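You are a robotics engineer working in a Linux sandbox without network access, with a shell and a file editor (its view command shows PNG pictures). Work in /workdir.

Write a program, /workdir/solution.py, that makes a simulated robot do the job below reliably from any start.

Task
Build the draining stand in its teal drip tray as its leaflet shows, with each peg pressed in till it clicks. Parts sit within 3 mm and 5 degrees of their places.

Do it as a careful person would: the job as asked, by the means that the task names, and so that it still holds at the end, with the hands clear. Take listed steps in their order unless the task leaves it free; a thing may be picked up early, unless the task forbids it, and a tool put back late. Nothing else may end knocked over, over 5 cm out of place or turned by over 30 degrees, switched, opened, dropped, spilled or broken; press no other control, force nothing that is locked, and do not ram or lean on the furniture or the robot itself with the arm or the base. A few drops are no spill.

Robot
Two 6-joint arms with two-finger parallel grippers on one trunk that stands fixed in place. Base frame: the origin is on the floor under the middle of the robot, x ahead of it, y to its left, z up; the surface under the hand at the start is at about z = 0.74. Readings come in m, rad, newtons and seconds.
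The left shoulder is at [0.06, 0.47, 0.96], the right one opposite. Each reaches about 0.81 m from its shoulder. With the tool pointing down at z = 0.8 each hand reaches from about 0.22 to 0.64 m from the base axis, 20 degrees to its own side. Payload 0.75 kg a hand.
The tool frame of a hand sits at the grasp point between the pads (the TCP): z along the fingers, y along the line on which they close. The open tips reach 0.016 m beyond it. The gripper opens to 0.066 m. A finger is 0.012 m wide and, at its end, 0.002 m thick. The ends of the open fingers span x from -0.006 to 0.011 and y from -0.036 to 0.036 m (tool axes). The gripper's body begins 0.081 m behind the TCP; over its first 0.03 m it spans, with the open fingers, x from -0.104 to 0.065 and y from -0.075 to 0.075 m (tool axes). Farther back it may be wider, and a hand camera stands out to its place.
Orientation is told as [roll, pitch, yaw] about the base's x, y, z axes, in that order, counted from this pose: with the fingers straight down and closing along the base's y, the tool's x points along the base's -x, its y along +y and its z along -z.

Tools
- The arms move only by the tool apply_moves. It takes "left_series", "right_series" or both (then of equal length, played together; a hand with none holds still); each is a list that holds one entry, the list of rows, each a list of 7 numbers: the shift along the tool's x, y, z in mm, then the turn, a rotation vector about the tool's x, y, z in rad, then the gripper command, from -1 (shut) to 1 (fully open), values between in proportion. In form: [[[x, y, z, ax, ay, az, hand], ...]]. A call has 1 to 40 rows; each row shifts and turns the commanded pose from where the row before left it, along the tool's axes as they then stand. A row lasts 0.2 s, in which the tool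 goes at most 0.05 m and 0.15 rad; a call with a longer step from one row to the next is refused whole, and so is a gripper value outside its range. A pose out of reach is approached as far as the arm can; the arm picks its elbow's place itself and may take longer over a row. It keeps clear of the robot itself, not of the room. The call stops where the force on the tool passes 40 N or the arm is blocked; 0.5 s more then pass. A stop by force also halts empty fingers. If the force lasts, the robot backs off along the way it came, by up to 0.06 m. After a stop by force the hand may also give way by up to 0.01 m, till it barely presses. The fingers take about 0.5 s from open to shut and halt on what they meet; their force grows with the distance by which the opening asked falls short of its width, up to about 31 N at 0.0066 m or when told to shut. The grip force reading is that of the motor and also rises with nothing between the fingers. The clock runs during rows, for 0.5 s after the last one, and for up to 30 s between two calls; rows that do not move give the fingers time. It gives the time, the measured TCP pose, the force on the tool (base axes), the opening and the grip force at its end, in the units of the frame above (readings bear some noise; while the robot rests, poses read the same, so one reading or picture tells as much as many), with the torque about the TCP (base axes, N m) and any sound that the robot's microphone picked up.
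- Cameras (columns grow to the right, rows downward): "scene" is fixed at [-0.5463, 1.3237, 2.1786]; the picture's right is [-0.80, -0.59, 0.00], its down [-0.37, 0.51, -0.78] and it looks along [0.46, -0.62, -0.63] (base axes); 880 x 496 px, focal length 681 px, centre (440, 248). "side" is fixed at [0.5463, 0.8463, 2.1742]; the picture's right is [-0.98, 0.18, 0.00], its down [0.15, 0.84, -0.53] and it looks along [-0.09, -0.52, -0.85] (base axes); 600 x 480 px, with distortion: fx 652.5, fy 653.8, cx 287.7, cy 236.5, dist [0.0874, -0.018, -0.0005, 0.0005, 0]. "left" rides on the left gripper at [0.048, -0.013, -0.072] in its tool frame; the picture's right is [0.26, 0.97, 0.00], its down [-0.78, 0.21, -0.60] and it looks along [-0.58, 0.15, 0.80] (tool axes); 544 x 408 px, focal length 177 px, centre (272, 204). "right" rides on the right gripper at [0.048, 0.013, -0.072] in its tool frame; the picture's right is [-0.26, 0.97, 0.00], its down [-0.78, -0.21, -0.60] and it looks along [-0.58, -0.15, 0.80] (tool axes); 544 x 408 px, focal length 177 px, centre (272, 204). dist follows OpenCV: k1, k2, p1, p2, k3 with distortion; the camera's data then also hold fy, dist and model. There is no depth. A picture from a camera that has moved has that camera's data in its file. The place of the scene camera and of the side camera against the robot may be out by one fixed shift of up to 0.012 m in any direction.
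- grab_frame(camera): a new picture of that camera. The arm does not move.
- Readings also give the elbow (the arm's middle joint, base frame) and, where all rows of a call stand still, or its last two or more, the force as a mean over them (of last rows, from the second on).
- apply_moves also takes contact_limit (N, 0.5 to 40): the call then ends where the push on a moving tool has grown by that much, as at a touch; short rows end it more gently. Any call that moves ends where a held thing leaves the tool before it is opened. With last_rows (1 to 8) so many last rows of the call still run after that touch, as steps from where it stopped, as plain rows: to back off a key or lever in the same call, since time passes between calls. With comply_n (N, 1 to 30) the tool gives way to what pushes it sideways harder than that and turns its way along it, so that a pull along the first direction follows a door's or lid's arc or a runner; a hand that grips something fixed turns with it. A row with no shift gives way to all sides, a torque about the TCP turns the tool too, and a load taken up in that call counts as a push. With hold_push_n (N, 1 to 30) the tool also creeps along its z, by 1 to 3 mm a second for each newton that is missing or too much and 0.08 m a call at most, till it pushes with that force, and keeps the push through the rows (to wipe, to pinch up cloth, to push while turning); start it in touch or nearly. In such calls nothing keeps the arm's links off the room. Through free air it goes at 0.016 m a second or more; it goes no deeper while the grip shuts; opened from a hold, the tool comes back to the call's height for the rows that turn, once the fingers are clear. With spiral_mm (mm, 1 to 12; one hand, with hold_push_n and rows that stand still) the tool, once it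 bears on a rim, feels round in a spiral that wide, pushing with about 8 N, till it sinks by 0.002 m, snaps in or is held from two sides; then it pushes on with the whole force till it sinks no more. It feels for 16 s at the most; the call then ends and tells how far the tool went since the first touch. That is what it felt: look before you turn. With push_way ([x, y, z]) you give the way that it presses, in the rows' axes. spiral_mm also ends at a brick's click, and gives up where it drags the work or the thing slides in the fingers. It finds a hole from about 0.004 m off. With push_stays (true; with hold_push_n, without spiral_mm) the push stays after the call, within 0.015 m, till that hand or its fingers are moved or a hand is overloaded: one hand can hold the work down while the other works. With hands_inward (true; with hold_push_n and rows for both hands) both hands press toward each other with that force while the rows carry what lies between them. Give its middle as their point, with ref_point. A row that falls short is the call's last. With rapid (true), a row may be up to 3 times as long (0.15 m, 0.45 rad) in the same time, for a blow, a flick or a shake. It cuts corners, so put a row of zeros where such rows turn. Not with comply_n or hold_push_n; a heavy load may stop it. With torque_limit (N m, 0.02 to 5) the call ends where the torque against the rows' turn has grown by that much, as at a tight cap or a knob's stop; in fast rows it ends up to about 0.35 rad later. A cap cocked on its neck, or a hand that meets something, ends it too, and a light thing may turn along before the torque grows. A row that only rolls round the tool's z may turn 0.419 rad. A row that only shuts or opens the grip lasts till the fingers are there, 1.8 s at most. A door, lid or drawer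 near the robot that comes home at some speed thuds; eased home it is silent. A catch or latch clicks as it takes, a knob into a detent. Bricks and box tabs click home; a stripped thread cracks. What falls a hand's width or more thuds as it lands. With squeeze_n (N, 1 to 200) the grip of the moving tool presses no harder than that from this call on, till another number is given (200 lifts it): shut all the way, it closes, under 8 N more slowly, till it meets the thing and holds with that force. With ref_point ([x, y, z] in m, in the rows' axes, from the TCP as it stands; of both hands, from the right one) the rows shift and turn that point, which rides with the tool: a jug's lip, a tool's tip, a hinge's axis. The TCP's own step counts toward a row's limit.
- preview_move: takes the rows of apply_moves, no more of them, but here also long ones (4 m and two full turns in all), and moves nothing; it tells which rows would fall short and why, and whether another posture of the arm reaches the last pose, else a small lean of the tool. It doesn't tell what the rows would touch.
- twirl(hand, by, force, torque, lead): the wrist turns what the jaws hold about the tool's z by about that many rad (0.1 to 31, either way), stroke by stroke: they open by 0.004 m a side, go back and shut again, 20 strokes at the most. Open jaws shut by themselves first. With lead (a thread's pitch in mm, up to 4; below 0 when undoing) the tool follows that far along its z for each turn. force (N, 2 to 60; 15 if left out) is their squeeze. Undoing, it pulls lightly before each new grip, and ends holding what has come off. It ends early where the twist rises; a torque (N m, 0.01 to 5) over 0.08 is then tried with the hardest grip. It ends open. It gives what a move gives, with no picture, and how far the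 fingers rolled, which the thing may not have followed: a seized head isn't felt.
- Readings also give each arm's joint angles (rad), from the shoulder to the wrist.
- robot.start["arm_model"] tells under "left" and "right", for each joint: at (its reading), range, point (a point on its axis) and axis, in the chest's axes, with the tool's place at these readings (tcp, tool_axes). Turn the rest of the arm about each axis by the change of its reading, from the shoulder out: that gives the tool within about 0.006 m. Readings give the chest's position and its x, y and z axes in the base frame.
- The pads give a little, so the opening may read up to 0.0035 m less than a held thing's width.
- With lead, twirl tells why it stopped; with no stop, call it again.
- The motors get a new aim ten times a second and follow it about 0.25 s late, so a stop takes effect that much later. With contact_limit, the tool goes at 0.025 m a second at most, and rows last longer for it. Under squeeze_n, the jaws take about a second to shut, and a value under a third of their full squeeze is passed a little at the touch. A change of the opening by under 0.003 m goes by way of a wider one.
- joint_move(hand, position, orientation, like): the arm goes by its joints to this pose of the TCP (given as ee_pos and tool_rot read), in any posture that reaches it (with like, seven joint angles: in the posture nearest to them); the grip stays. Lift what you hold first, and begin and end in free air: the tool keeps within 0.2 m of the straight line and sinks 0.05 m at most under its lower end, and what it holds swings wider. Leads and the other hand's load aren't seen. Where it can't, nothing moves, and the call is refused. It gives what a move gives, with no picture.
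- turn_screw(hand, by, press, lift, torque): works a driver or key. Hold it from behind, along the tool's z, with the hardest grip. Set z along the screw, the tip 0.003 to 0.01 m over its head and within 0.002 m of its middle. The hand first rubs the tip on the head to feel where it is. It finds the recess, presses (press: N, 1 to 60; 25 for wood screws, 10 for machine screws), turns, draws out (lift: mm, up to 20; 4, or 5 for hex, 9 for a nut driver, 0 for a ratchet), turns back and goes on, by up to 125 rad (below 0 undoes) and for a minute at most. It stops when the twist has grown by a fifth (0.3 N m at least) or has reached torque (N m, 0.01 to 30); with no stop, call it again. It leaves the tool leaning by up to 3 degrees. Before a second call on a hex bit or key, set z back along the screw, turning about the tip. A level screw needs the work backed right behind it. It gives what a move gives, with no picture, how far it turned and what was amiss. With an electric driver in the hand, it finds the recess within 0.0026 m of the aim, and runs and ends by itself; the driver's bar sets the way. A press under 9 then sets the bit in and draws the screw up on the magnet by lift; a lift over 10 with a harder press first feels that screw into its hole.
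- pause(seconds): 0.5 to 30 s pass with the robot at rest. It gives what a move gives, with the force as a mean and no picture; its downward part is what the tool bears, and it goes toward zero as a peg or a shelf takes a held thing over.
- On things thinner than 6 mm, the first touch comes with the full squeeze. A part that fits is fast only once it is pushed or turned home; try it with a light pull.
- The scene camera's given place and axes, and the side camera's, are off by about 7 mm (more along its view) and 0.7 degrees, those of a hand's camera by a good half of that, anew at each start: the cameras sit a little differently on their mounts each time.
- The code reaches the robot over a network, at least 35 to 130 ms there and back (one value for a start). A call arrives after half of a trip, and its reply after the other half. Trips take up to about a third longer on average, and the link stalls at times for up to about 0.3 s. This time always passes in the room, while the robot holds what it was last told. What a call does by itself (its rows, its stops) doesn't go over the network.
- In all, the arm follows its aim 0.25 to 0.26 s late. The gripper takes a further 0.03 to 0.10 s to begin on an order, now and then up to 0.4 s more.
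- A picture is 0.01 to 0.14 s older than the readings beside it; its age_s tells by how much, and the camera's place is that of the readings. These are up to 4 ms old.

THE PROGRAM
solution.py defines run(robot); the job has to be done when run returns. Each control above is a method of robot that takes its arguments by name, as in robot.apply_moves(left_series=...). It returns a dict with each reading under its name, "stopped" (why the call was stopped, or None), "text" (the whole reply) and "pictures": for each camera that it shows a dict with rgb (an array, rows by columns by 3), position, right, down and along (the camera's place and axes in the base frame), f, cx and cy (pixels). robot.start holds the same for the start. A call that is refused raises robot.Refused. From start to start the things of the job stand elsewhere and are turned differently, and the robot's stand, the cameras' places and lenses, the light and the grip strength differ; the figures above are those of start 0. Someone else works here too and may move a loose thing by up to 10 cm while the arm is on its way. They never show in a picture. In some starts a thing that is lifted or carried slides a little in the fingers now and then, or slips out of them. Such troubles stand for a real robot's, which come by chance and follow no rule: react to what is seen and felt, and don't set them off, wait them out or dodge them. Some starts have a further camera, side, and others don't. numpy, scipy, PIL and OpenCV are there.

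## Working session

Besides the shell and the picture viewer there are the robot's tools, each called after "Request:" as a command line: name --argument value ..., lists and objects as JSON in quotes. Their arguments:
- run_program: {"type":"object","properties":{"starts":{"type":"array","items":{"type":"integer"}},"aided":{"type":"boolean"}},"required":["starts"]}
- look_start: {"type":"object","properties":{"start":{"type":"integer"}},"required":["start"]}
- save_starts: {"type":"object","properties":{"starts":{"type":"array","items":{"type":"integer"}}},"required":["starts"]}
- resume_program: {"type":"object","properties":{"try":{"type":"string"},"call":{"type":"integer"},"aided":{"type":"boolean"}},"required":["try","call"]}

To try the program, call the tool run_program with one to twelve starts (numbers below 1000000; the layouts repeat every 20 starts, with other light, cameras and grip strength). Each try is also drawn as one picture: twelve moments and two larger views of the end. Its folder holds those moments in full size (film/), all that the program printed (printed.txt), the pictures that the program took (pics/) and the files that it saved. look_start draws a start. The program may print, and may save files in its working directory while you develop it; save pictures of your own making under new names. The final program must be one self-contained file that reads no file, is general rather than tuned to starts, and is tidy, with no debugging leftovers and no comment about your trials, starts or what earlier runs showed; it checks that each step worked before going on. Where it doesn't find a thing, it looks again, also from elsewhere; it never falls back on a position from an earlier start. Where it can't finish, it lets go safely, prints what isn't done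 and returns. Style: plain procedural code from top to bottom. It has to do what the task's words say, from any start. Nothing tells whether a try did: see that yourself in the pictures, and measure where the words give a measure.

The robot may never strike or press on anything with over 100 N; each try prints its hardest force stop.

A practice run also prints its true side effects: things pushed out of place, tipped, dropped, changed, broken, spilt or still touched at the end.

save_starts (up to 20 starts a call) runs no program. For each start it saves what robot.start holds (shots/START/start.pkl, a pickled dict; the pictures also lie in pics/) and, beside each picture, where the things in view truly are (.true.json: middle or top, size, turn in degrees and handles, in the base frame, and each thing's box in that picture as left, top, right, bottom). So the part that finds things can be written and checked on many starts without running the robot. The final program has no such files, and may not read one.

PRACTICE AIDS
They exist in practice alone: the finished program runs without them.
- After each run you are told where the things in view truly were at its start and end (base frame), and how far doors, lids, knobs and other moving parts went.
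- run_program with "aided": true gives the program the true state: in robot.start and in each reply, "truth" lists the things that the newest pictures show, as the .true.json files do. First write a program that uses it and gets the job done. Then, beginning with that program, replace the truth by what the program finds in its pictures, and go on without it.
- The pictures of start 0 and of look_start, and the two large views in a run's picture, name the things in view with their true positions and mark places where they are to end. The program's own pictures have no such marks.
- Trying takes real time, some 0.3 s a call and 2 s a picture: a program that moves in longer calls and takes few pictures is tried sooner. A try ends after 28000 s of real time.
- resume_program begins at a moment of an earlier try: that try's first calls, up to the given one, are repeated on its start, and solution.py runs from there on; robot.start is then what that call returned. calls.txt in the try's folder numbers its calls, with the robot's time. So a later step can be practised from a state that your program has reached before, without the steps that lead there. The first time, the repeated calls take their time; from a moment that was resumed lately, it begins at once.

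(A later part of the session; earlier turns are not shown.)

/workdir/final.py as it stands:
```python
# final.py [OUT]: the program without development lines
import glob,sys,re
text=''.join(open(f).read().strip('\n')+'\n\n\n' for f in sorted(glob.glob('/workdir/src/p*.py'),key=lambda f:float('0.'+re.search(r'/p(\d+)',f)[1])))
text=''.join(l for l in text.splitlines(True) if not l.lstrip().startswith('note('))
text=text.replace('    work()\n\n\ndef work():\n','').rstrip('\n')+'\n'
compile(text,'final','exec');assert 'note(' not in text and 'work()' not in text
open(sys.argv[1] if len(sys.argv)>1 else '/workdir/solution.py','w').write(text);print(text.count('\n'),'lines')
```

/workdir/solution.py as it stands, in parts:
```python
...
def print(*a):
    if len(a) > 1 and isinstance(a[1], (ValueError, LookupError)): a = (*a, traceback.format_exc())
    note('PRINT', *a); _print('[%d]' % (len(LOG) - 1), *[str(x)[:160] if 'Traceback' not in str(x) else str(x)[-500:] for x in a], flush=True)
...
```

```bash
cd /workdir; python3 t77.py 051; python3 t78.py 051; grep -h FINAL runs/051_start185/notes.txt | cut -c1-120
```

```text
96 columns: read rad, tan, true rad, tan (middle), tilt; rows: before press, click, before opening, released
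[[ 0.35 -0.04  0.25 -0.15  1.07]
 [-0.52  0.13 -0.2   0.04  1.08]
 [-0.31  0.21 -0.13  0.05  1.05]
 [-0.31  0.21 -0.1   0.04  0.83]]
[[0.67 0.72 0.79 0.78 0.79]
 [0.57 0.74 0.74 0.81 0.81]
 [0.69 0.78 0.7  0.84 0.85]
 [0.69 0.78 0.63 0.68 0.75]]
[0.55, 0.62] [[0.64, 0.02], [0.68, -0.12]] 0.66 [22 50 19  5]
[0.3, 0.55] [[0.39, 0.0], [0.6, -0.04]] 0.47 [21 52 18  4  1]
[0.35, 0.62] [[0.36, -0.02], [0.67, -0.09]] 0.4 [23 52 16  3  2]
[0.31, 0.6] [[0.29, -0.01], [0.52, -0.07]] 0.35 [34 46 14  2]
0 0 const, read, lean/20 [-0.05  0.64  0.1 ] rest 0.66
0 1 const, read, lean/20 [-0.09  0.65  0.09] rest 0.61
2 0 const, read, lean/20 [-0.17  0.37  0.21] rest 0.65
2 1 const, read, lean/20 [-0.05  0.66  0.13] rest 0.66
051_start186 615 6 [ 0.1  0.9 -1.2  1.9  2.  -0.6  2.3 -1.2  1.9  3.   0.3  2.3 -1.2  1.9  4.   0.3  2.3 -0.6  1.1  3. ] [  6. -20.]
051_start194 683 7 [ 0.6 -0.8  0.5  0.8  2.  -0.2  1.2  0.   3.   4.   0.2  1.4  0.   3.   4.   0.2  1.4  0.7  2.2  3. ] [ -0. -21.]
long [array([ 4, 19,  1]), array([ 9, 10,  5]), array([ 7, 13,  4]), array([10, 13,  1])] [ 0.27 -0.28 -0.47  0.09  0.88]
051_start180 rails before [0.7 0.2] end [0.7 0.7] bearers(tray axes) [-1.3 -0.6 -0.7  0.7] worst bar 1.7 peg 1.8 tilts [0, 0, 0, 0, 0, 0, 1, 0, 0, 0]
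051_start181 rails before [ 0.2 -0.3] end [0.5 0.4] bearers(tray axes) [-1.1  0.6 -0.9 -0.4] worst bar 1.2 peg 1.2 tilts [0, 0, 0, 0, 0, 0, 0, 1, 0, 0]
051_start182 rails before [1.  0.4] end [ 0.2 -0.7] bearers(tray axes) [-0.4  0.1 -0.5  1. ] worst bar 1.1 peg 1.4 tilts [0, 0, 0, 0, 0, 0, 0, 0, 0, 0]
051_start183 rails before [-0.5 -0. ] end [-0.5 -0. ] bearers(tray axes) [-0.2 -1.2 -0.3 -0.2] worst bar 1.2 peg 2.2 tilts [0, 0, 0, 0, 0, 1, 1, 2, 0, 0]
051_start185 rails before [-0.  -0.5] end [-0.5  0. ] bearers(tray axes) [ 0.6 -0.4 -0.  -0.9] worst bar 0.9 peg 1.4 tilts [0, 0, 0, 0, 0, 1, 1, 1, 0, 0]
051_start186 rails before [ 0.5 -0.9] end [-0.5 -0. ] bearers(tray axes) [-0.1 -0.3  0.  -0.7] worst bar 1.3 peg 1.3 tilts [0, 0, 0, 0, 0, 1, 1, 0, 0, 0]
051_start187 rails before [ 0.7 -0.7] end [0.9 0.5] bearers(tray axes) [-1.2 -1.2 -0.8  0.6] worst bar 1.6 peg 1.8 tilts [0, 0, 0, 0, 1, 0, 1, 2, 0, 0]
051_start188 rails before [0.2 0.2] end [-0.7  0.3] bearers(tray axes) [-1.1 -0.2 -0.2 -1.6] worst bar 1.7 peg 2.7 tilts [0, 0, 0, 0, 0, 0, 0, 1, 0, 0]
051_start190 rails before [ 0.7 -0.7] end [ 0.3 -0.7] bearers(tray axes) [-0.1  0.5  0.1 -0.5] worst bar 1.2 peg 1.5 tilts [0, 0, 0, 1, 0, 1, 1, 1, 0, 0]
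051_start194 rails before [-0.9  0.5] end [-0.2 -0.2] bearers(tray axes) [ 0.4 -0.1  0.5 -1. ] worst bar 1.1 peg 2.4 tilts [0, 0, 0, 0, 0, 0, 1, 3, 0, 0]
051_start44 rails before [ 1.2 -0.1] end [-0.2 -0.7] bearers(tray axes) [ 0.7  1.1  0.4 -0.2] worst bar 1.4 peg 1.6 tilts [0, 0, 0, 0, 1, 0, 1, 1, 0, 0]
051_start50 rails before [0.9 1. ] end [0.5 0. ] bearers(tray axes) [-0.1 -0.3  0.1  1.3] worst bar 1.3 peg 1.2 tilts [0, 0, 0, 0, 0, 0, 1, 1, 0, 0]
bearers rad tan, rails rad tan, by click
[[ 0.2  0.2  0.2  0.   0.1  0.1  0.2  0.  -0.  -0.   0. ]
 [-0.1  0.1  0.  -0.  -0.  -0.  -0.1  0.  -0.1 -0.   0. ]
 [ 0.4  0.2  0.3  0.2  0.2  0.2  0.2  0.   0.1 -0.   0.1]
 [-0.1 -0.  -0.  -0.1 -0.  -0.1 -0.1 -0.  -0.2 -0.1 -0. ]]
[[0.5 0.7 0.7 0.5 0.6 0.7 0.6 0.5 0.5 0.6 0.6]
 [0.5 0.4 0.4 0.4 0.4 0.3 0.3 0.5 0.5 0.6 0.5]
 [0.6 0.6 0.5 0.6 0.5 0.6 0.5 0.5 0.6 0.5 0.5]
 [0.5 0.6 0.6 0.5 0.5 0.4 0.5 0.6 0.6 0.6 0.5]]
worst peg [1.2 1.2 1.3 1.4 1.4 1.5 1.6 1.8 1.8 2.2 2.4 2.7]
[654] FINAL 6 1.15 [ 0.8 -0.3  0.6] [ 0.1 -0.1 -0.2]
[654] FINAL 5 2.0 [ 0.5 -0.8  1.6] [ 0.2 -0.1 -0.2]
[654] FINAL 14 1.89 [ 0.6 -0.4  1.3] [-0.4  0.8 -0.2]
[654] FINAL 12 3.27 [ 1.3 -1.   1.6] [ 0.3 -1.6 -0.3]
[654] FINAL 8 1.78 [1.2 0.7 0.9] [ 0.6  0.3 -0.2]
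[654] FINAL 7 2.33 [1.4 0.6 1.2] [ 0.8  0.7 -0.3]
[654] FINAL 13 2.35 [ 0.8 -0.   2. ] [ 0.9  0.1 -0.3]
[654] FINAL 10 1.61 [ 1.1 -0.2  0.5] [-0.9 -0.1 -0.2]
[654] FINAL 11 3.74 [ 1.5 -1.3  1.5] [-0.3  2.2 -0.2]
[654] FINAL 9 2.59 [1.1 0.5 1.7] [ 0.6 -0.6 -0.2]
[654] FINAL 1 2.58 [0.8 0.1 1.9] [-0.  -0.3  0.3]
[654] FINAL 0 3.41 [ 1.7 -0.9  2.4] [0.1 0.2 0.1]
[670] FINAL 6 1.11 [ 0.8 -0.4 -0.2] [-0.1 -0.1 -0.4]
[670] FINAL 5 1.85 [ 0.4 -1.1 -1. ] [ 0.3 -0.2 -0.3]
[670] FINAL 14 1.5 [1.  0.4 0.4] [ 0.5  0.5 -0.4]
[670] FINAL 12 1.81 [ 0.6 -0.7  1.4] [ 0.2  0.1 -0.4]
[670] FINAL 8 1.64 [ 1.2 -0.2  0.4] [-0.2 -0.3 -0.4]
[670] FINAL 7 2.87 [ 1.3  0.1 -1.8] [-0.2 -1.  -0.4]
[670] FINAL 13 1.64 [1.  0.1 0.9] [ 0.8  0.2 -0.3]
[670] FINAL 10 1.24 [ 0.5 -0.5  0.3] [-0.6  0.9 -0.4]
[670] FINAL 11 2.77 [ 1.6 -0.6  0.3] [ 0.   1.4 -0.4]
[670] FINAL 9 2.85 [ 0.7 -1.3  1.2] [-1.5  0.2 -0.4]
[670] FINAL 1 1.27 [ 0.5 -0.2  0.4] [ 0.1 -0.3  0.3]
[670] FINAL 0 1.53 [ 0.8 -0.7  0.9] [ 0.1 -0.  -0.1]
[670] FINAL 4 1.38 [ 0.4 -0.3  0.7] [ 0.5  0.2 -0. ]
[670] FINAL 2 3.31 [1.5 0.  1.6] [ 0.4 -0.4 -0.1]
[670] FINAL 3 2.25 [0.9 0.2 1.3] [ 0.2 -0.3 -0.1]
```

```bash
cd /workdir; python3 final.py && python3 lint.py solution.py; cp solution.py solution_052.py; rm -rf src_052; cp -r src src_052; grep -nE "note\(|truth|open\(|pickle|trial|earlier|start [0-9]|run [0-9]|debug|TODO|sleep|^class |^import|^from|print\(" solution.py; head -55 solution.py; tail -45 solution.py; python3 -c "import ast;ast.parse(open('solution.py').read());import solution;print('ok')"
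```

```text
2269 lines
unused globals ['run']
no docstring
10:from itertools import permutations
12:import cv2
13:import numpy as np
14:from scipy.spatial import cKDTree
15:from scipy.spatial.transform import Rotation
361:class Trouble(Exception):
2230:        print('Setback:', trouble)
2263:        print('Not done:', ', '.join(SLOTS[slot]['kind'] for slot in unfinished()))
2265:        print('The stand is built, and every peg has clicked.')
2267:        print('Every part is set in and every peg has clicked, but not all are seen in their places.')
"""Builds the draining stand in its drip tray: bearers, plate rails, cup rail, long pegs, short pegs.

Both arms first measure their own errors on the tray's outline. Every part is then found by fitting
its edges in the hand cameras' pictures, and looked at again before it is gripped and before it is
set down. A bar counts as placed once it is seen seated, a peg once its click is heard.

Lengths are in metres, angles in radians, and poses are 4 x 4 matrices in the base frame. A thing is
a dict with its 'kind' and 'pose'; a part of the stand also gets its 'slot' when it is set in.
"""
from itertools import permutations

import cv2
import numpy as np
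from scipy.spatial import cKDTree
from scipy.spatial.transform import Rotation

HANDS = ('left', 'right')
DOWN = np.diag([-1.0, 1.0, -1.0])
UP = np.array([0.0, 0.0, 1.0])

TABLE = 0.74
MAT = 0.008
WOOD = np.array([1, 0.755, 0.46])

TRAY_SIZE = np.array([0.290, 0.210, 0.014])
TRAY_CORNER = 0.012
TRAY_WALL = np.array([(-0.0003, 0.0135), (0.0, 0.0122), (-0.0022, 0.004)])  # its profile: outward, upward
TRAY_FLOOR = 0.0045
POCKETS = (-0.105, 0.105)  # the bearers' fenced places, along the tray
POCKET_HALF = np.array([0.0132, 0.0932, 0])
FENCE_TOP = 0.0124
LANES = (-0.062, 0.0, 0.062)  # the rails' places, across the tray

WIDTH = 0.020
NOTCH = 0.021
HOLE_RADIUS = 0.0045
BARS = {
    'bearer': dict(length=0.180, height=0.028, notches=LANES, depth=0.0087, notched=1, holes=()),
    'plate rail': dict(length=0.266, height=0.026, notches=POCKETS, depth=0.007, notched=-1,
                       holes=(-0.066, -0.022, 0.022, 0.066)),
    'cup rail': dict(length=0.266, height=0.026, notches=POCKETS, depth=0.007, notched=-1,
                     holes=(-0.050, 0.050)),
}

PEGS = {'long peg': 0.137, 'short peg': 0.087}
PEG_RADIUS = 0.0065
ROUNDING = 0.002
TENON = 0.012
TENON_RADIUS = 0.004
PEG_FOOT = TABLE + 0.010  # the level of the pegs' tips in their holder

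ARMS = {}  # each hand's record
WORLD = {}  # the robot, the things known and lost, and how the job is going


    """Tells whether a step went through; if not, prints why."""
    try:
        step(*arguments)
        return True
    except (Trouble, WORLD['robot'].Refused, ValueError, LookupError) as trouble:
        print('Setback:', trouble)
        return False


def inspect():
    """Looks at the stand from a few places and checks that every part is in its place."""
    views = look_over(around(WORLD['tray'], 0.12), 4)
    tray = see_stand(views)
    for slot, part in placed().items():
        found = fit_resting(part, views, things_but(part))
        if found['met'] < 0.4 or not in_place(found, tray @ SLOTS[slot]['seat']):
            raise Trouble('a %s is not seen in its place' % part['kind'])


def run(robot):
    """Does step after step till the stand is built, or till many setbacks have come with no part gained."""
    WORLD.clear()
    WORLD.update(robot=robot, chance=np.random.default_rng(1), things=[], lost=[], click=False, setbacks=0, streak=0)
    ARMS.update({hand: new_arm(robot.start, hand) for hand in HANDS})
    for _ in range(MOST_STEPS):
        left = len(unfinished())
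        if left == 0 or WORLD['setbacks'] > MOST_SETBACKS:
            break
        if attempt(next_step):
            WORLD.update(streak=0, setbacks=0 if len(unfinished()) < left else WORLD['setbacks'])
        else:
            WORLD.update(streak=WORLD['streak'] + 1, setbacks=WORLD['setbacks'] + 1)
            if not attempt(recover):
                attempt(recover)
    for arm in ARMS.values():
        if arm['load']:
            attempt(put_down, arm)
    if unfinished():
        print('Not done:', ', '.join(SLOTS[slot]['kind'] for slot in unfinished()))
    elif attempt(inspect) or attempt(inspect):
        print('The stand is built, and every peg has clicked.')
    else:
        print('Every part is set in and every peg has clicked, but not all are seen in their places.')
    for arm in ARMS.values():
        attempt(park, arm)
ok
```

Request:
run_program --starts '[195,196,197,198,199,200,201,202,203,204,205,206]'

```text
start 195: the program ran to its end; ended at 1511 s after 701 calls; force stops 0; side effects: none; picture: runs/052_start195/film.png
truly, at the start (base frame, m): drip tray middle [0.467, -0.065, 0.747], turned -90.0 degrees; cross bearer middle [0.387, 0.187, 0.762], turned -3.0 degrees; cross bearer middle [0.296, 0.057, 0.758], turned -102.0 degrees; plate rail middle [0.427, 0.412, 0.758], turned 32.0 degrees; plate rail middle [0.457, 0.242, 0.761], turned -1.0 degrees; cup rail middle [0.458, 0.292, 0.761], turned -1.0 degrees; short peg middle [0.358, -0.283, 0.793], turned -90.0 degrees; short peg middle [0.358, -0.329, 0.793], turned -90.0 degrees; short peg middle [0.406, -0.283, 0.793], turned -90.0 degrees; short peg middle [0.406, -0.329, 0.793], turned -90.0 degrees; short peg middle [0.454, -0.283, 0.793], turned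 -90.0 degrees; short peg middle [0.454, -0.329, 0.793], turned -90.0 degrees; short peg middle [0.502, -0.283, 0.793], turned -90.0 degrees; short peg middle [0.502, -0.329, 0.793], turned -90.0 degrees; long peg middle [0.55, -0.283, 0.818], turned -90.0 degrees; long peg middle [0.55, -0.329, 0.818], turned -90.0 degrees
truly, at the end (base frame, m): drip tray middle [0.467, -0.064, 0.747], turned -90.0 degrees; cross bearer middle [0.466, 0.041, 0.759], turned -180.0 degrees; cross bearer middle [0.467, -0.168, 0.759], turned -180.0 degrees; plate rail middle [0.405, -0.063, 0.77], turned 90.0 degrees; plate rail middle [0.467, -0.063, 0.77], turned -90.0 degrees; cup rail middle [0.529, -0.063, 0.77], turned 91.0 degrees; short peg middle [0.466, 0.003, 0.814], turned 13.0 degrees; short peg middle [0.467, -0.041, 0.815], turned -2.0 degrees; short peg middle [0.467, -0.085, 0.814], turned 10.0 degrees; short peg middle [0.467, -0.13, 0.815], turned 1.0 degrees; short peg middle [0.405, -0.13, 0.815], turned 3.0 degrees; short peg middle [0.404, -0.085, 0.815], turned -56.0 degrees; short peg middle [0.405, -0.041, 0.815], turned -61.0 degrees; short peg middle [0.403, 0.003, 0.815], turned -167.0 degrees; long peg middle [0.529, -0.113, 0.839], turned -27.0 degrees; long peg middle [0.528, -0.013, 0.839], turned -104.0 degrees
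Setback: the left arm was stopped: stopped in row 12 (left hand): the held thing left the tool; the commanded pose is now the measured one
Setback: the plate rail has slipped out of the fingers
The stand is built, and every peg has clicked.

start 196: the program ran to its end; ended at 1416 s after 641 calls; force stops 0; side effects: none; picture: runs/052_start196/film.png
truly, at the start (base frame, m): drip tray middle [0.447, -0.051, 0.747], turned 123.0 degrees; cross bearer middle [0.427, 0.263, 0.762], turned -5.0 degrees; cross bearer middle [0.422, 0.213, 0.762], turned -5.0 degrees; plate rail middle [0.409, 0.477, 0.758], turned 24.0 degrees; plate rail middle [0.431, 0.313, 0.761], turned -5.0 degrees; cup rail middle [0.436, 0.363, 0.761], turned -5.0 degrees; short peg middle [0.358, -0.313, 0.793], turned -88.0 degrees; short peg middle [0.36, -0.359, 0.793], turned -88.0 degrees; short peg middle [0.406, -0.311, 0.793], turned -88.0 degrees; short peg middle [0.408, -0.357, 0.793], turned -88.0 degrees; short peg middle [0.454, -0.31, 0.793], turned -88.0 degrees; short peg middle [0.456, -0.356, 0.793], turned -88.0 degrees; short peg middle [0.502, -0.308, 0.793], turned -88.0 degrees; short peg middle [0.504, -0.354, 0.793], turned -88.0 degrees; long peg middle [0.55, -0.307, 0.818], turned -88.0 degrees; long peg middle [0.552, -0.353, 0.818], turned -88.0 degrees
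truly, at the end (base frame, m): drip tray middle [0.447, -0.052, 0.747], turned 123.0 degrees; cross bearer middle [0.39, 0.036, 0.759], turned 33.0 degrees; cross bearer middle [0.505, -0.14, 0.759], turned -147.0 degrees; plate rail middle [0.447, -0.052, 0.77], turned 123.0 degrees; plate rail middle [0.395, -0.087, 0.77], turned 123.0 degrees; cup rail middle [0.499, -0.018, 0.77], turned 123.0 degrees; short peg middle [0.483, -0.107, 0.814], turned -3.0 degrees; short peg middle [0.459, -0.07, 0.814], turned 8.0 degrees; short peg middle [0.435, -0.034, 0.814], turned -12.0 degrees; short peg middle [0.411, 0.003, 0.814], turned -15.0 degrees; short peg middle [0.431, -0.142, 0.815], turned -17.0 degrees; short peg middle [0.407, -0.105, 0.815], turned -32.0 degrees; short peg middle [0.383, -0.068, 0.815], turned -36.0 degrees; short peg middle [0.359, -0.031, 0.815], turned 5.0 degrees; long peg middle [0.526, -0.06, 0.839], turned -23.0 degrees; long peg middle [0.472, 0.023, 0.84], turned -9.0 degrees
The stand is built, and every peg has clicked.

start 197: the program ran to its end; ended at 1609 s after 709 calls; force stops 0; side effects: none; picture: runs/052_start197/film.png
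truly, at the start (base frame, m): drip tray middle [0.498, -0.108, 0.747], turned -97.0 degrees; cross bearer middle [0.313, 0.024, 0.754], turned 99.0 degrees; cross bearer middle [0.51, 0.144, 0.762], turned -168.0 degrees; plate rail middle [0.51, 0.379, 0.761], turned 23.0 degrees; plate rail middle [0.468, 0.256, 0.761], turned 13.0 degrees; cup rail middle [0.456, 0.305, 0.761], turned 13.0 degrees; short peg middle [0.355, -0.352, 0.793], turned -86.0 degrees; short peg middle [0.359, -0.397, 0.793], turned -86.0 degrees; short peg middle [0.403, -0.348, 0.793], turned -86.0 degrees; short peg middle [0.407, -0.394, 0.793], turned -86.0 degrees; short peg middle [0.451, -0.344, 0.793], turned -86.0 degrees; short peg middle [0.454, -0.39, 0.793], turned -86.0 degrees; short peg middle [0.499, -0.34, 0.793], turned -86.0 degrees; short peg middle [0.502, -0.386, 0.793], turned -86.0 degrees; long peg middle [0.547, -0.337, 0.818], turned -86.0 degrees; long peg middle [0.55, -0.383, 0.818], turned -86.0 degrees
truly, at the end (base frame, m): drip tray middle [0.499, -0.108, 0.747], turned -97.0 degrees; cross bearer middle [0.486, -0.212, 0.759], turned -7.0 degrees; cross bearer middle [0.513, -0.004, 0.759], turned 173.0 degrees; plate rail middle [0.499, -0.108, 0.77], turned -97.0 degrees; plate rail middle [0.438, -0.101, 0.77], turned -97.0 degrees; cup rail middle [0.561, -0.116, 0.77], turned -97.0 degrees; short peg middle [0.508, -0.043, 0.814], turned 11.0 degrees; short peg middle [0.502, -0.086, 0.814], turned 11.0 degrees; short peg middle [0.497, -0.13, 0.815], turned 2.0 degrees; short peg middle [0.491, -0.174, 0.815], turned 27.0 degrees; short peg middle [0.446, -0.035, 0.815], turned 1.0 degrees; short peg middle [0.44, -0.079, 0.815], turned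 0.0 degrees; short peg middle [0.435, -0.123, 0.814], turned 1.0 degrees; short peg middle [0.429, -0.167, 0.815], turned 6.0 degrees; long peg middle [0.568, -0.066, 0.839], turned 1.0 degrees; long peg middle [0.555, -0.165, 0.839], turned -13.0 degrees
Setback: a long peg is not seen in its place
The stand is built, and every peg has clicked.

start 198: the program ran to its end; ended at 1626 s after 714 calls; force stops 0; side effects: none; picture: runs/052_start198/film.png
truly, at the start (base frame, m): drip tray middle [0.458, -0.026, 0.747], turned 29.0 degrees; cross bearer middle [0.455, 0.238, 0.762], turned -2.0 degrees; cross bearer middle [0.453, 0.188, 0.762], turned -2.0 degrees; plate rail middle [0.461, 0.388, 0.761], turned -2.0 degrees; plate rail middle [0.457, 0.288, 0.761], turned -2.0 degrees; cup rail middle [0.509, 0.488, 0.753], turned -12.0 degrees; short peg middle [0.36, -0.287, 0.793], turned -85.0 degrees; short peg middle [0.364, -0.333, 0.793], turned -85.0 degrees; short peg middle [0.408, -0.283, 0.793], turned -85.0 degrees; short peg middle [0.412, -0.329, 0.793], turned -85.0 degrees; short peg middle [0.455, -0.279, 0.793], turned -85.0 degrees; short peg middle [0.46, -0.324, 0.793], turned -85.0 degrees; short peg middle [0.503, -0.274, 0.793], turned -85.0 degrees; short peg middle [0.507, -0.32, 0.793], turned -85.0 degrees; long peg middle [0.551, -0.27, 0.818], turned -85.0 degrees; long peg middle [0.555, -0.316, 0.818], turned -85.0 degrees
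truly, at the end (base frame, m): drip tray middle [0.458, -0.025, 0.747], turned 29.0 degrees; cross bearer middle [0.551, 0.025, 0.759], turned -61.0 degrees; cross bearer middle [0.367, -0.075, 0.759], turned -61.0 degrees; plate rail middle [0.459, -0.025, 0.77], turned 29.0 degrees; plate rail middle [0.489, -0.079, 0.77], turned 29.0 degrees; cup rail middle [0.429, 0.03, 0.77], turned -151.0 degrees; short peg middle [0.401, -0.057, 0.814], turned 57.0 degrees; short peg middle [0.44, -0.036, 0.815], turned 95.0 degrees; short peg middle [0.479, -0.014, 0.815], turned 29.0 degrees; short peg middle [0.517, 0.007, 0.814], turned 49.0 degrees; short peg middle [0.43, -0.11, 0.815], turned 55.0 degrees; short peg middle [0.469, -0.09, 0.814], turned -36.0 degrees; short peg middle [0.508, -0.069, 0.814], turned -21.0 degrees; short peg middle [0.547, -0.047, 0.814], turned -21.0 degrees; long peg middle [0.473, 0.054, 0.84], turned 21.0 degrees; long peg middle [0.386, 0.006, 0.839], turned 34.0 degrees
Setback: the bearer is not where it was
The stand is built, and every peg has clicked.

start 199: the program ran to its end; ended at 1601 s after 702 calls; force stops 0; side effects: none; picture: runs/052_start199/film.png
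truly, at the start (base frame, m): drip tray middle [0.5, -0.067, 0.747], turned 81.0 degrees; cross bearer middle [0.402, 0.201, 0.762], turned -176.0 degrees; cross bearer middle [0.427, 0.142, 0.762], turned -180.0 degrees; plate rail middle [0.482, 0.344, 0.761], turned -3.0 degrees; plate rail middle [0.477, 0.244, 0.761], turned -3.0 degrees; cup rail middle [0.522, 0.439, 0.753], turned -170.0 degrees; short peg middle [0.368, -0.29, 0.793], turned -93.0 degrees; short peg middle [0.366, -0.336, 0.793], turned -93.0 degrees; short peg middle [0.416, -0.292, 0.793], turned -93.0 degrees; short peg middle [0.414, -0.338, 0.793], turned -93.0 degrees; short peg middle [0.464, -0.294, 0.793], turned -93.0 degrees; short peg middle [0.461, -0.34, 0.793], turned -93.0 degrees; short peg middle [0.512, -0.297, 0.793], turned -93.0 degrees; short peg middle [0.509, -0.343, 0.793], turned -93.0 degrees; long peg middle [0.56, -0.299, 0.818], turned -93.0 degrees; long peg middle [0.557, -0.345, 0.818], turned -93.0 degrees
truly, at the end (base frame, m): drip tray middle [0.5, -0.065, 0.747], turned 81.0 degrees; cross bearer middle [0.485, -0.168, 0.759], turned -9.0 degrees; cross bearer middle [0.516, 0.04, 0.759], turned 171.0 degrees; plate rail middle [0.501, -0.064, 0.77], turned -99.0 degrees; plate rail middle [0.439, -0.055, 0.77], turned -99.0 degrees; cup rail middle [0.562, -0.074, 0.77], turned 81.0 degrees; short peg middle [0.51, 0.001, 0.814], turned 3.0 degrees; short peg middle [0.504, -0.042, 0.815], turned -12.0 degrees; short peg middle [0.497, -0.086, 0.815], turned -17.0 degrees; short peg middle [0.491, -0.129, 0.814], turned 3.0 degrees; short peg middle [0.449, 0.011, 0.814], turned 4.0 degrees; short peg middle [0.442, -0.033, 0.814], turned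 -17.0 degrees; short peg middle [0.436, -0.077, 0.814], turned -16.0 degrees; short peg middle [0.429, -0.12, 0.814], turned -132.0 degrees; long peg middle [0.554, -0.123, 0.84], turned -70.0 degrees; long peg middle [0.569, -0.024, 0.84], turned -146.0 degrees
The stand is built, and every peg has clicked.

start 200: the program ran to its end; ended at 1485 s after 673 calls; force stops 0; side effects: none; picture: runs/052_start200/film.png
truly, at the start (base frame, m): drip tray middle [0.436, -0.051, 0.747], turned -86.0 degrees; cross bearer middle [0.56, 0.228, 0.762], turned -18.0 degrees; cross bearer middle [0.534, 0.152, 0.762], turned 177.0 degrees; plate rail middle [0.46, 0.355, 0.761], turned 0.0 degrees; plate rail middle [0.516, 0.453, 0.753], turned 7.0 degrees; cup rail middle [0.46, 0.305, 0.761], turned 0.0 degrees; short peg middle [0.358, -0.33, 0.793], turned -97.0 degrees; short peg middle [0.352, -0.375, 0.793], turned -97.0 degrees; short peg middle [0.405, -0.335, 0.793], turned -97.0 degrees; short peg middle [0.4, -0.381, 0.793], turned -97.0 degrees; short peg middle [0.453, -0.341, 0.793], turned -97.0 degrees; short peg middle [0.448, -0.386, 0.793], turned -97.0 degrees; short peg middle [0.501, -0.346, 0.793], turned -97.0 degrees; short peg middle [0.495, -0.392, 0.793], turned -97.0 degrees; long peg middle [0.548, -0.352, 0.818], turned -97.0 degrees; long peg middle [0.543, -0.398, 0.818], turned -97.0 degrees
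truly, at the end (base frame, m): drip tray middle [0.437, -0.05, 0.747], turned -85.0 degrees; cross bearer middle [0.428, 0.055, 0.759], turned 5.0 degrees; cross bearer middle [0.445, -0.154, 0.759], turned 5.0 degrees; plate rail middle [0.375, -0.055, 0.77], turned 95.0 degrees; plate rail middle [0.436, -0.05, 0.77], turned 94.0 degrees; cup rail middle [0.498, -0.045, 0.77], turned -85.0 degrees; short peg middle [0.441, -0.116, 0.814], turned -31.0 degrees; short peg middle [0.438, -0.072, 0.814], turned -32.0 degrees; short peg middle [0.435, -0.029, 0.815], turned -47.0 degrees; short peg middle [0.431, 0.015, 0.815], turned 11.0 degrees; short peg middle [0.38, -0.121, 0.814], turned -31.0 degrees; short peg middle [0.377, -0.077, 0.814], turned -47.0 degrees; short peg middle [0.373, -0.033, 0.814], turned -46.0 degrees; short peg middle [0.37, 0.012, 0.815], turned 29.0 degrees; long peg middle [0.494, 0.005, 0.839], turned -5.0 degrees; long peg middle [0.502, -0.095, 0.839], turned -20.0 degrees
The stand is built, and every peg has clicked.

start 201: the program ran to its end; ended at 1355 s after 624 calls; force stops 0; side effects: none; picture: runs/052_start201/film.png
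truly, at the start (base frame, m): drip tray middle [0.399, -0.001, 0.747], turned 93.0 degrees; cross bearer middle [0.435, 0.245, 0.762], turned 4.0 degrees; cross bearer middle [0.554, -0.019, 0.754], turned 86.0 degrees; plate rail middle [0.463, 0.456, 0.75], turned 14.0 degrees; plate rail middle [0.431, 0.295, 0.761], turned 4.0 degrees; cup rail middle [0.428, 0.345, 0.761], turned 4.0 degrees; short peg middle [0.318, -0.262, 0.793], turned -106.0 degrees; short peg middle [0.305, -0.306, 0.793], turned -106.0 degrees; short peg middle [0.364, -0.275, 0.793], turned -106.0 degrees; short peg middle [0.351, -0.32, 0.793], turned -106.0 degrees; short peg middle [0.41, -0.289, 0.793], turned -106.0 degrees; short peg middle [0.397, -0.333, 0.793], turned -106.0 degrees; short peg middle [0.456, -0.302, 0.793], turned -106.0 degrees; short peg middle [0.444, -0.346, 0.793], turned -106.0 degrees; long peg middle [0.502, -0.316, 0.818], turned -106.0 degrees; long peg middle [0.49, -0.36, 0.818], turned -106.0 degrees
truly, at the end (base frame, m): drip tray middle [0.4, -0.001, 0.747], turned 93.0 degrees; cross bearer middle [0.395, 0.105, 0.759], turned 3.0 degrees; cross bearer middle [0.405, -0.105, 0.759], turned 3.0 degrees; plate rail middle [0.401, 0.0, 0.77], turned 93.0 degrees; plate rail middle [0.338, -0.003, 0.77], turned 93.0 degrees; cup rail middle [0.462, 0.003, 0.77], turned 93.0 degrees; short peg middle [0.404, -0.066, 0.814], turned -46.0 degrees; short peg middle [0.402, -0.022, 0.814], turned -46.0 degrees; short peg middle [0.4, 0.022, 0.815], turned -30.0 degrees; short peg middle [0.397, 0.066, 0.814], turned 30.0 degrees; short peg middle [0.341, -0.069, 0.815], turned -30.0 degrees; short peg middle [0.339, -0.025, 0.814], turned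 -61.0 degrees; short peg middle [0.337, 0.019, 0.815], turned -9.0 degrees; short peg middle [0.334, 0.062, 0.815], turned 28.0 degrees; long peg middle [0.464, -0.047, 0.84], turned -25.0 degrees; long peg middle [0.46, 0.053, 0.839], turned -10.0 degrees
The stand is built, and every peg has clicked.

start 202: the program ran to its end; ended at 1497 s after 665 calls; force stops 0; side effects: none; picture: runs/052_start202/film.png
truly, at the start (base frame, m): drip tray middle [0.475, -0.016, 0.747], turned -84.0 degrees; cross bearer middle [0.314, 0.073, 0.754], turned -96.0 degrees; cross bearer middle [0.455, 0.214, 0.762], turned -3.0 degrees; plate rail middle [0.505, 0.442, 0.759], turned -169.0 degrees; plate rail middle [0.46, 0.314, 0.761], turned -3.0 degrees; cup rail middle [0.462, 0.363, 0.761], turned -3.0 degrees; short peg middle [0.35, -0.279, 0.793], turned -82.0 degrees; short peg middle [0.357, -0.324, 0.793], turned -82.0 degrees; short peg middle [0.398, -0.272, 0.793], turned -82.0 degrees; short peg middle [0.405, -0.317, 0.793], turned -82.0 degrees; short peg middle [0.445, -0.265, 0.793], turned -82.0 degrees; short peg middle [0.452, -0.31, 0.793], turned -82.0 degrees; short peg middle [0.493, -0.258, 0.793], turned -82.0 degrees; short peg middle [0.5, -0.303, 0.793], turned -82.0 degrees; long peg middle [0.54, -0.251, 0.818], turned -82.0 degrees; long peg middle [0.547, -0.296, 0.818], turned -82.0 degrees
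truly, at the end (base frame, m): drip tray middle [0.476, -0.015, 0.747], turned -84.0 degrees; cross bearer middle [0.487, -0.119, 0.759], turned -174.0 degrees; cross bearer middle [0.466, 0.09, 0.759], turned 6.0 degrees; plate rail middle [0.477, -0.015, 0.77], turned -84.0 degrees; plate rail middle [0.415, -0.021, 0.77], turned 96.0 degrees; cup rail middle [0.538, -0.008, 0.77], turned 96.0 degrees; short peg middle [0.47, 0.051, 0.815], turned 40.0 degrees; short peg middle [0.474, 0.007, 0.815], turned 59.0 degrees; short peg middle [0.479, -0.037, 0.814], turned 67.0 degrees; short peg middle [0.483, -0.08, 0.814], turned 16.0 degrees; short peg middle [0.422, -0.087, 0.815], turned -28.0 degrees; short peg middle [0.417, -0.043, 0.814], turned -45.0 degrees; short peg middle [0.413, 0.001, 0.814], turned -47.0 degrees; short peg middle [0.408, 0.044, 0.814], turned 32.0 degrees; long peg middle [0.543, -0.058, 0.84], turned -47.0 degrees; long peg middle [0.533, 0.042, 0.84], turned -17.0 degrees
The stand is built, and every peg has clicked.

start 203: the program ran to its end; ended at 1597 s after 698 calls; force stops 0; side effects: none; picture: runs/052_start203/film.png
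truly, at the start (base frame, m): drip tray middle [0.459, -0.1, 0.747], turned -23.0 degrees; cross bearer middle [0.433, 0.188, 0.762], turned 3.0 degrees; cross bearer middle [0.436, 0.138, 0.762], turned 3.0 degrees; plate rail middle [0.491, 0.423, 0.753], turned -166.0 degrees; plate rail middle [0.43, 0.238, 0.761], turned 3.0 degrees; cup rail middle [0.427, 0.288, 0.761], turned 3.0 degrees; short peg middle [0.36, -0.366, 0.793], turned -88.0 degrees; short peg middle [0.362, -0.412, 0.793], turned -88.0 degrees; short peg middle [0.408, -0.364, 0.793], turned -88.0 degrees; short peg middle [0.41, -0.41, 0.793], turned -88.0 degrees; short peg middle [0.456, -0.362, 0.793], turned -88.0 degrees; short peg middle [0.458, -0.408, 0.793], turned -88.0 degrees; short peg middle [0.504, -0.36, 0.793], turned -88.0 degrees; short peg middle [0.506, -0.406, 0.793], turned -88.0 degrees; long peg middle [0.552, -0.358, 0.818], turned -88.0 degrees; long peg middle [0.554, -0.404, 0.818], turned -88.0 degrees
truly, at the end (base frame, m): drip tray middle [0.459, -0.1, 0.747], turned -23.0 degrees; cross bearer middle [0.556, -0.142, 0.759], turned -113.0 degrees; cross bearer middle [0.363, -0.059, 0.759], turned -113.0 degrees; plate rail middle [0.46, -0.101, 0.77], turned -24.0 degrees; plate rail middle [0.435, -0.157, 0.77], turned 157.0 degrees; cup rail middle [0.484, -0.043, 0.77], turned 157.0 degrees; short peg middle [0.399, -0.074, 0.815], turned 69.0 degrees; short peg middle [0.44, -0.092, 0.815], turned 85.0 degrees; short peg middle [0.48, -0.109, 0.814], turned 84.0 degrees; short peg middle [0.52, -0.127, 0.814], turned 69.0 degrees; short peg middle [0.495, -0.184, 0.814], turned 32.0 degrees; short peg middle [0.455, -0.166, 0.814], turned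 3.0 degrees; short peg middle [0.414, -0.148, 0.815], turned -103.0 degrees; short peg middle [0.374, -0.13, 0.815], turned 125.0 degrees; long peg middle [0.53, -0.063, 0.839], turned 17.0 degrees; long peg middle [0.438, -0.023, 0.839], turned -81.0 degrees
The stand is built, and every peg has clicked.

start 204: the program ran to its end; ended at 1496 s after 676 calls; force stops 0; side effects: none; picture: runs/052_start204/film.png
truly, at the start (base frame, m): drip tray middle [0.499, -0.094, 0.747], turned -86.0 degrees; cross bearer middle [0.46, 0.155, 0.762], turned 0.0 degrees; cross bearer middle [0.308, -0.07, 0.754], turned -76.0 degrees; plate rail middle [0.439, 0.4, 0.757], turned 46.0 degrees; plate rail middle [0.46, 0.205, 0.761], turned 0.0 degrees; cup rail middle [0.46, 0.255, 0.761], turned 0.0 degrees; short peg middle [0.358, -0.329, 0.793], turned -98.0 degrees; short peg middle [0.352, -0.375, 0.793], turned -98.0 degrees; short peg middle [0.406, -0.335, 0.793], turned -98.0 degrees; short peg middle [0.399, -0.381, 0.793], turned -98.0 degrees; short peg middle [0.453, -0.342, 0.793], turned -98.0 degrees; short peg middle [0.447, -0.387, 0.793], turned -98.0 degrees; short peg middle [0.501, -0.348, 0.793], turned -98.0 degrees; short peg middle [0.495, -0.394, 0.793], turned -98.0 degrees; long peg middle [0.548, -0.355, 0.818], turned -98.0 degrees; long peg middle [0.542, -0.4, 0.818], turned -98.0 degrees
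truly, at the end (base frame, m): drip tray middle [0.499, -0.092, 0.747], turned -86.0 degrees; cross bearer middle [0.491, 0.013, 0.759], turned 4.0 degrees; cross bearer middle [0.507, -0.197, 0.759], turned -176.0 degrees; plate rail middle [0.437, -0.097, 0.77], turned 94.0 degrees; plate rail middle [0.499, -0.092, 0.77], turned -86.0 degrees; cup rail middle [0.561, -0.087, 0.77], turned -86.0 degrees; short peg middle [0.494, -0.026, 0.814], turned 11.0 degrees; short peg middle [0.498, -0.07, 0.814], turned 10.0 degrees; short peg middle [0.501, -0.113, 0.815], turned 13.0 degrees; short peg middle [0.504, -0.158, 0.815], turned 12.0 degrees; short peg middle [0.442, -0.163, 0.815], turned -30.0 degrees; short peg middle [0.439, -0.119, 0.815], turned -48.0 degrees; short peg middle [0.435, -0.075, 0.814], turned -48.0 degrees; short peg middle [0.432, -0.031, 0.814], turned -31.0 degrees; long peg middle [0.558, -0.037, 0.839], turned -22.0 degrees; long peg middle [0.565, -0.137, 0.839], turned -21.0 degrees
The stand is built, and every peg has clicked.

start 205: the program ran to its end; ended at 1524 s after 688 calls; force stops 0; side effects: none; picture: runs/052_start205/film.png
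truly, at the start (base frame, m): drip tray middle [0.437, -0.074, 0.747], turned -70.0 degrees; cross bearer middle [0.46, 0.205, 0.762], turned 0.0 degrees; cross bearer middle [0.46, 0.155, 0.762], turned 0.0 degrees; plate rail middle [0.429, 0.442, 0.753], turned 7.0 degrees; plate rail middle [0.46, 0.255, 0.761], turned 0.0 degrees; cup rail middle [0.561, 0.317, 0.761], turned -176.0 degrees; short peg middle [0.362, -0.336, 0.793], turned -93.0 degrees; short peg middle [0.36, -0.382, 0.793], turned -93.0 degrees; short peg middle [0.41, -0.338, 0.793], turned -93.0 degrees; short peg middle [0.408, -0.384, 0.793], turned -93.0 degrees; short peg middle [0.458, -0.34, 0.793], turned -93.0 degrees; short peg middle [0.456, -0.386, 0.793], turned -93.0 degrees; short peg middle [0.506, -0.342, 0.793], turned -93.0 degrees; short peg middle [0.504, -0.388, 0.793], turned -93.0 degrees; long peg middle [0.554, -0.345, 0.818], turned -93.0 degrees; long peg middle [0.552, -0.39, 0.818], turned -93.0 degrees
truly, at the end (base frame, m): drip tray middle [0.438, -0.074, 0.747], turned -71.0 degrees; cross bearer middle [0.473, -0.174, 0.759], turned -161.0 degrees; cross bearer middle [0.404, 0.024, 0.759], turned 19.0 degrees; plate rail middle [0.438, -0.074, 0.77], turned 109.0 degrees; plate rail middle [0.38, -0.095, 0.77], turned -71.0 degrees; cup rail middle [0.497, -0.054, 0.77], turned 109.0 degrees; short peg middle [0.46, -0.137, 0.815], turned -13.0 degrees; short peg middle [0.446, -0.095, 0.815], turned -29.0 degrees; short peg middle [0.431, -0.054, 0.815], turned -29.0 degrees; short peg middle [0.417, -0.012, 0.815], turned -9.0 degrees; short peg middle [0.358, -0.033, 0.815], turned -19.0 degrees; short peg middle [0.373, -0.074, 0.814], turned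 8.0 degrees; short peg middle [0.387, -0.116, 0.814], turned 31.0 degrees; short peg middle [0.402, -0.158, 0.814], turned 30.0 degrees; long peg middle [0.514, -0.101, 0.839], turned -33.0 degrees; long peg middle [0.481, -0.007, 0.839], turned -4.0 degrees
Setback: the plate rail is not where it was
The stand is built, and every peg has clicked.

start 206: the program ran to its end; ended at 1450 s after 652 calls; force stops 0; side effects: none; picture: runs/052_start206/film.png
truly, at the start (base frame, m): drip tray middle [0.461, -0.086, 0.747], turned -88.0 degrees; cross bearer middle [0.431, 0.191, 0.762], turned -1.0 degrees; cross bearer middle [0.29, 0.043, 0.758], turned 84.0 degrees; plate rail middle [0.433, 0.341, 0.761], turned -1.0 degrees; plate rail middle [0.5, 0.264, 0.761], turned -164.0 degrees; cup rail middle [0.455, 0.456, 0.753], turned 5.0 degrees; short peg middle [0.363, -0.329, 0.793], turned -90.0 degrees; short peg middle [0.363, -0.375, 0.793], turned -90.0 degrees; short peg middle [0.411, -0.329, 0.793], turned -90.0 degrees; short peg middle [0.411, -0.375, 0.793], turned -90.0 degrees; short peg middle [0.459, -0.33, 0.793], turned -90.0 degrees; short peg middle [0.459, -0.376, 0.793], turned -90.0 degrees; short peg middle [0.507, -0.33, 0.793], turned -90.0 degrees; short peg middle [0.507, -0.376, 0.793], turned -90.0 degrees; long peg middle [0.555, -0.33, 0.818], turned -90.0 degrees; long peg middle [0.555, -0.376, 0.818], turned -90.0 degrees
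truly, at the end (base frame, m): drip tray middle [0.46, -0.087, 0.747], turned -88.0 degrees; cross bearer middle [0.458, 0.018, 0.759], turned -178.0 degrees; cross bearer middle [0.463, -0.191, 0.759], turned 2.0 degrees; plate rail middle [0.399, -0.088, 0.77], turned 91.0 degrees; plate rail middle [0.461, -0.086, 0.77], turned 92.0 degrees; cup rail middle [0.523, -0.085, 0.77], turned 92.0 degrees; short peg middle [0.463, -0.152, 0.814], turned -31.0 degrees; short peg middle [0.461, -0.108, 0.814], turned -28.0 degrees; short peg middle [0.46, -0.064, 0.814], turned -46.0 degrees; short peg middle [0.459, -0.02, 0.814], turned -12.0 degrees; short peg middle [0.4, -0.154, 0.814], turned -67.0 degrees; short peg middle [0.399, -0.11, 0.814], turned -46.0 degrees; short peg middle [0.398, -0.066, 0.814], turned -46.0 degrees; short peg middle [0.397, -0.022, 0.814], turned -46.0 degrees; long peg middle [0.524, -0.135, 0.839], turned -48.0 degrees; long peg middle [0.521, -0.035, 0.839], turned -6.0 degrees
The stand is built, and every peg has clicked.
```

```bash
cd /workdir; cat > chk52.py <<'E'
import numpy as np
D={
195:((467,-64,-90),"466 41 467 -168 405 -63 467 -63 529 -63","466 3 467 -41 467 -85 467 -130 405 -130 404 -85 405 -41 403 3 529 -113 528 -13"),
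196:((447,-52,123),"390 36 505 -140 447 -52 395 -87 499 -18","483 -107 459 -70 435 -34 411 3 431 -142 407 -105 383 -68 359 -31 526 -60 472 23"),
197:((499,-108,-97),"486 -212 513 -4 499 -108 438 -101 561 -116","508 -43 502 -86 497 -130 491 -174 446 -35 440 -79 435 -123 429 -167 568 -66 555 -165"),
198:((458,-25,29),"551 25 367 -75 459 -25 489 -79 429 30","401 -57 440 -36 479 -14 517 7 430 -110 469 -90 508 -69 547 -47 473 54 386 6"),
199:((500,-65,81),"485 -168 516 40 501 -64 439 -55 562 -74","510 1 504 -42 497 -86 491 -129 449 11 442 -33 436 -77 429 -120 554 -123 569 -24"),
200:((437,-50,-85),"428 55 445 -154 375 -55 436 -50 498 -45","441 -116 438 -72 435 -29 431 15 380 -121 377 -77 373 -33 370 12 494 5 502 -95"),
201:((400,-1,93),"395 105 405 -105 401 0 338 -3 462 3","404 -66 402 -22 400 22 397 66 341 -69 339 -25 337 19 334 62 464 -47 460 53"),
202:((476,-15,-84),"487 -119 466 90 477 -15 415 -21 538 -8","470 51 474 7 479 -37 483 -80 422 -87 417 -43 413 1 408 44 543 -58 533 42"),
203:((459,-100,-23),"556 -142 363 -59 460 -101 435 -157 484 -43","399 -74 440 -92 480 -109 520 -127 495 -184 455 -166 414 -148 374 -130 530 -63 438 -23"),
204:((499,-92,-86),"491 13 507 -197 437 -97 499 -92 561 -87","494 -26 498 -70 501 -113 504 -158 442 -163 439 -119 435 -75 432 -31 558 -37 565 -137"),
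205:((438,-74,-71),"473 -174 404 24 438 -74 380 -95 497 -54","460 -137 446 -95 431 -54 417 -12 358 -33 373 -74 387 -116 402 -158 514 -101 481 -7"),
206:((460,-87,-88),"458 18 463 -191 399 -88 461 -86 523 -85","463 -152 461 -108 460 -64 459 -20 400 -154 399 -110 398 -66 397 -22 524 -135 521 -35"),
}
SB=np.array([(-105,0),(105,0),(0,-62),(0,0),(0,62)]);SP=np.array([(x,y) for y in(-62,0) for x in(-66,-22,22,66)]+[(-50,62),(50,62)])
n=lambda v:np.linalg.norm(v,axis=-1)
for s,(t,b,p) in D.items():
    a=np.radians(t[2]);R=np.array([[np.cos(a),-np.sin(a)],[np.sin(a),np.cos(a)]])
    B,P=[(np.array(x.split(),float).reshape(-1,2)-t[:2])@R for x in (b,p)];g=np.sign(B[4,1]);B*=g;P*=g
    db,dp=n(B[:,None]-SB),n(P[:,None]-SP)
    print(s,'all places filled',len(set(db.argmin(1)))==5 and len(set(dp.argmin(1)))==10,'worst bar %.1f mm, worst peg %.1f mm'%(db.min(1).max(),dp.min(1).max()))
E
python3 chk52.py; cmp solution.py solution_052.py && echo same; for d in runs/052_*; do echo -n "$d snaps: "; grep -c -i snap $d/calls.txt; done
```

```text
195 all places filled True worst bar 1.0 mm, worst peg 2.2 mm
196 all places filled True worst bar 1.2 mm, worst peg 0.9 mm
197 all places filled True worst bar 1.2 mm, worst peg 1.4 mm
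198 all places filled True worst bar 1.5 mm, worst peg 2.1 mm
199 all places filled True worst bar 1.6 mm, worst peg 1.8 mm
200 all places filled True worst bar 1.3 mm, worst peg 1.8 mm
201 all places filled True worst bar 1.4 mm, worst peg 1.5 mm
202 all places filled True worst bar 1.1 mm, worst peg 1.1 mm
203 all places filled True worst bar 1.4 mm, worst peg 1.4 mm
204 all places filled True worst bar 0.7 mm, worst peg 1.1 mm
205 all places filled True worst bar 1.3 mm, worst peg 1.8 mm
206 all places filled True worst bar 1.7 mm, worst peg 1.7 mm
same
runs/052_start195 snaps: 0
runs/052_start196 snaps: 0
runs/052_start197 snaps: 0
runs/052_start198 snaps: 0
runs/052_start199 snaps: 0
runs/052_start200 snaps: 0
runs/052_start201 snaps: 0
runs/052_start202 snaps: 0
runs/052_start203 snaps: 0
runs/052_start204 snaps: 0
runs/052_start205 snaps: 0
runs/052_start206 snaps: 0
```

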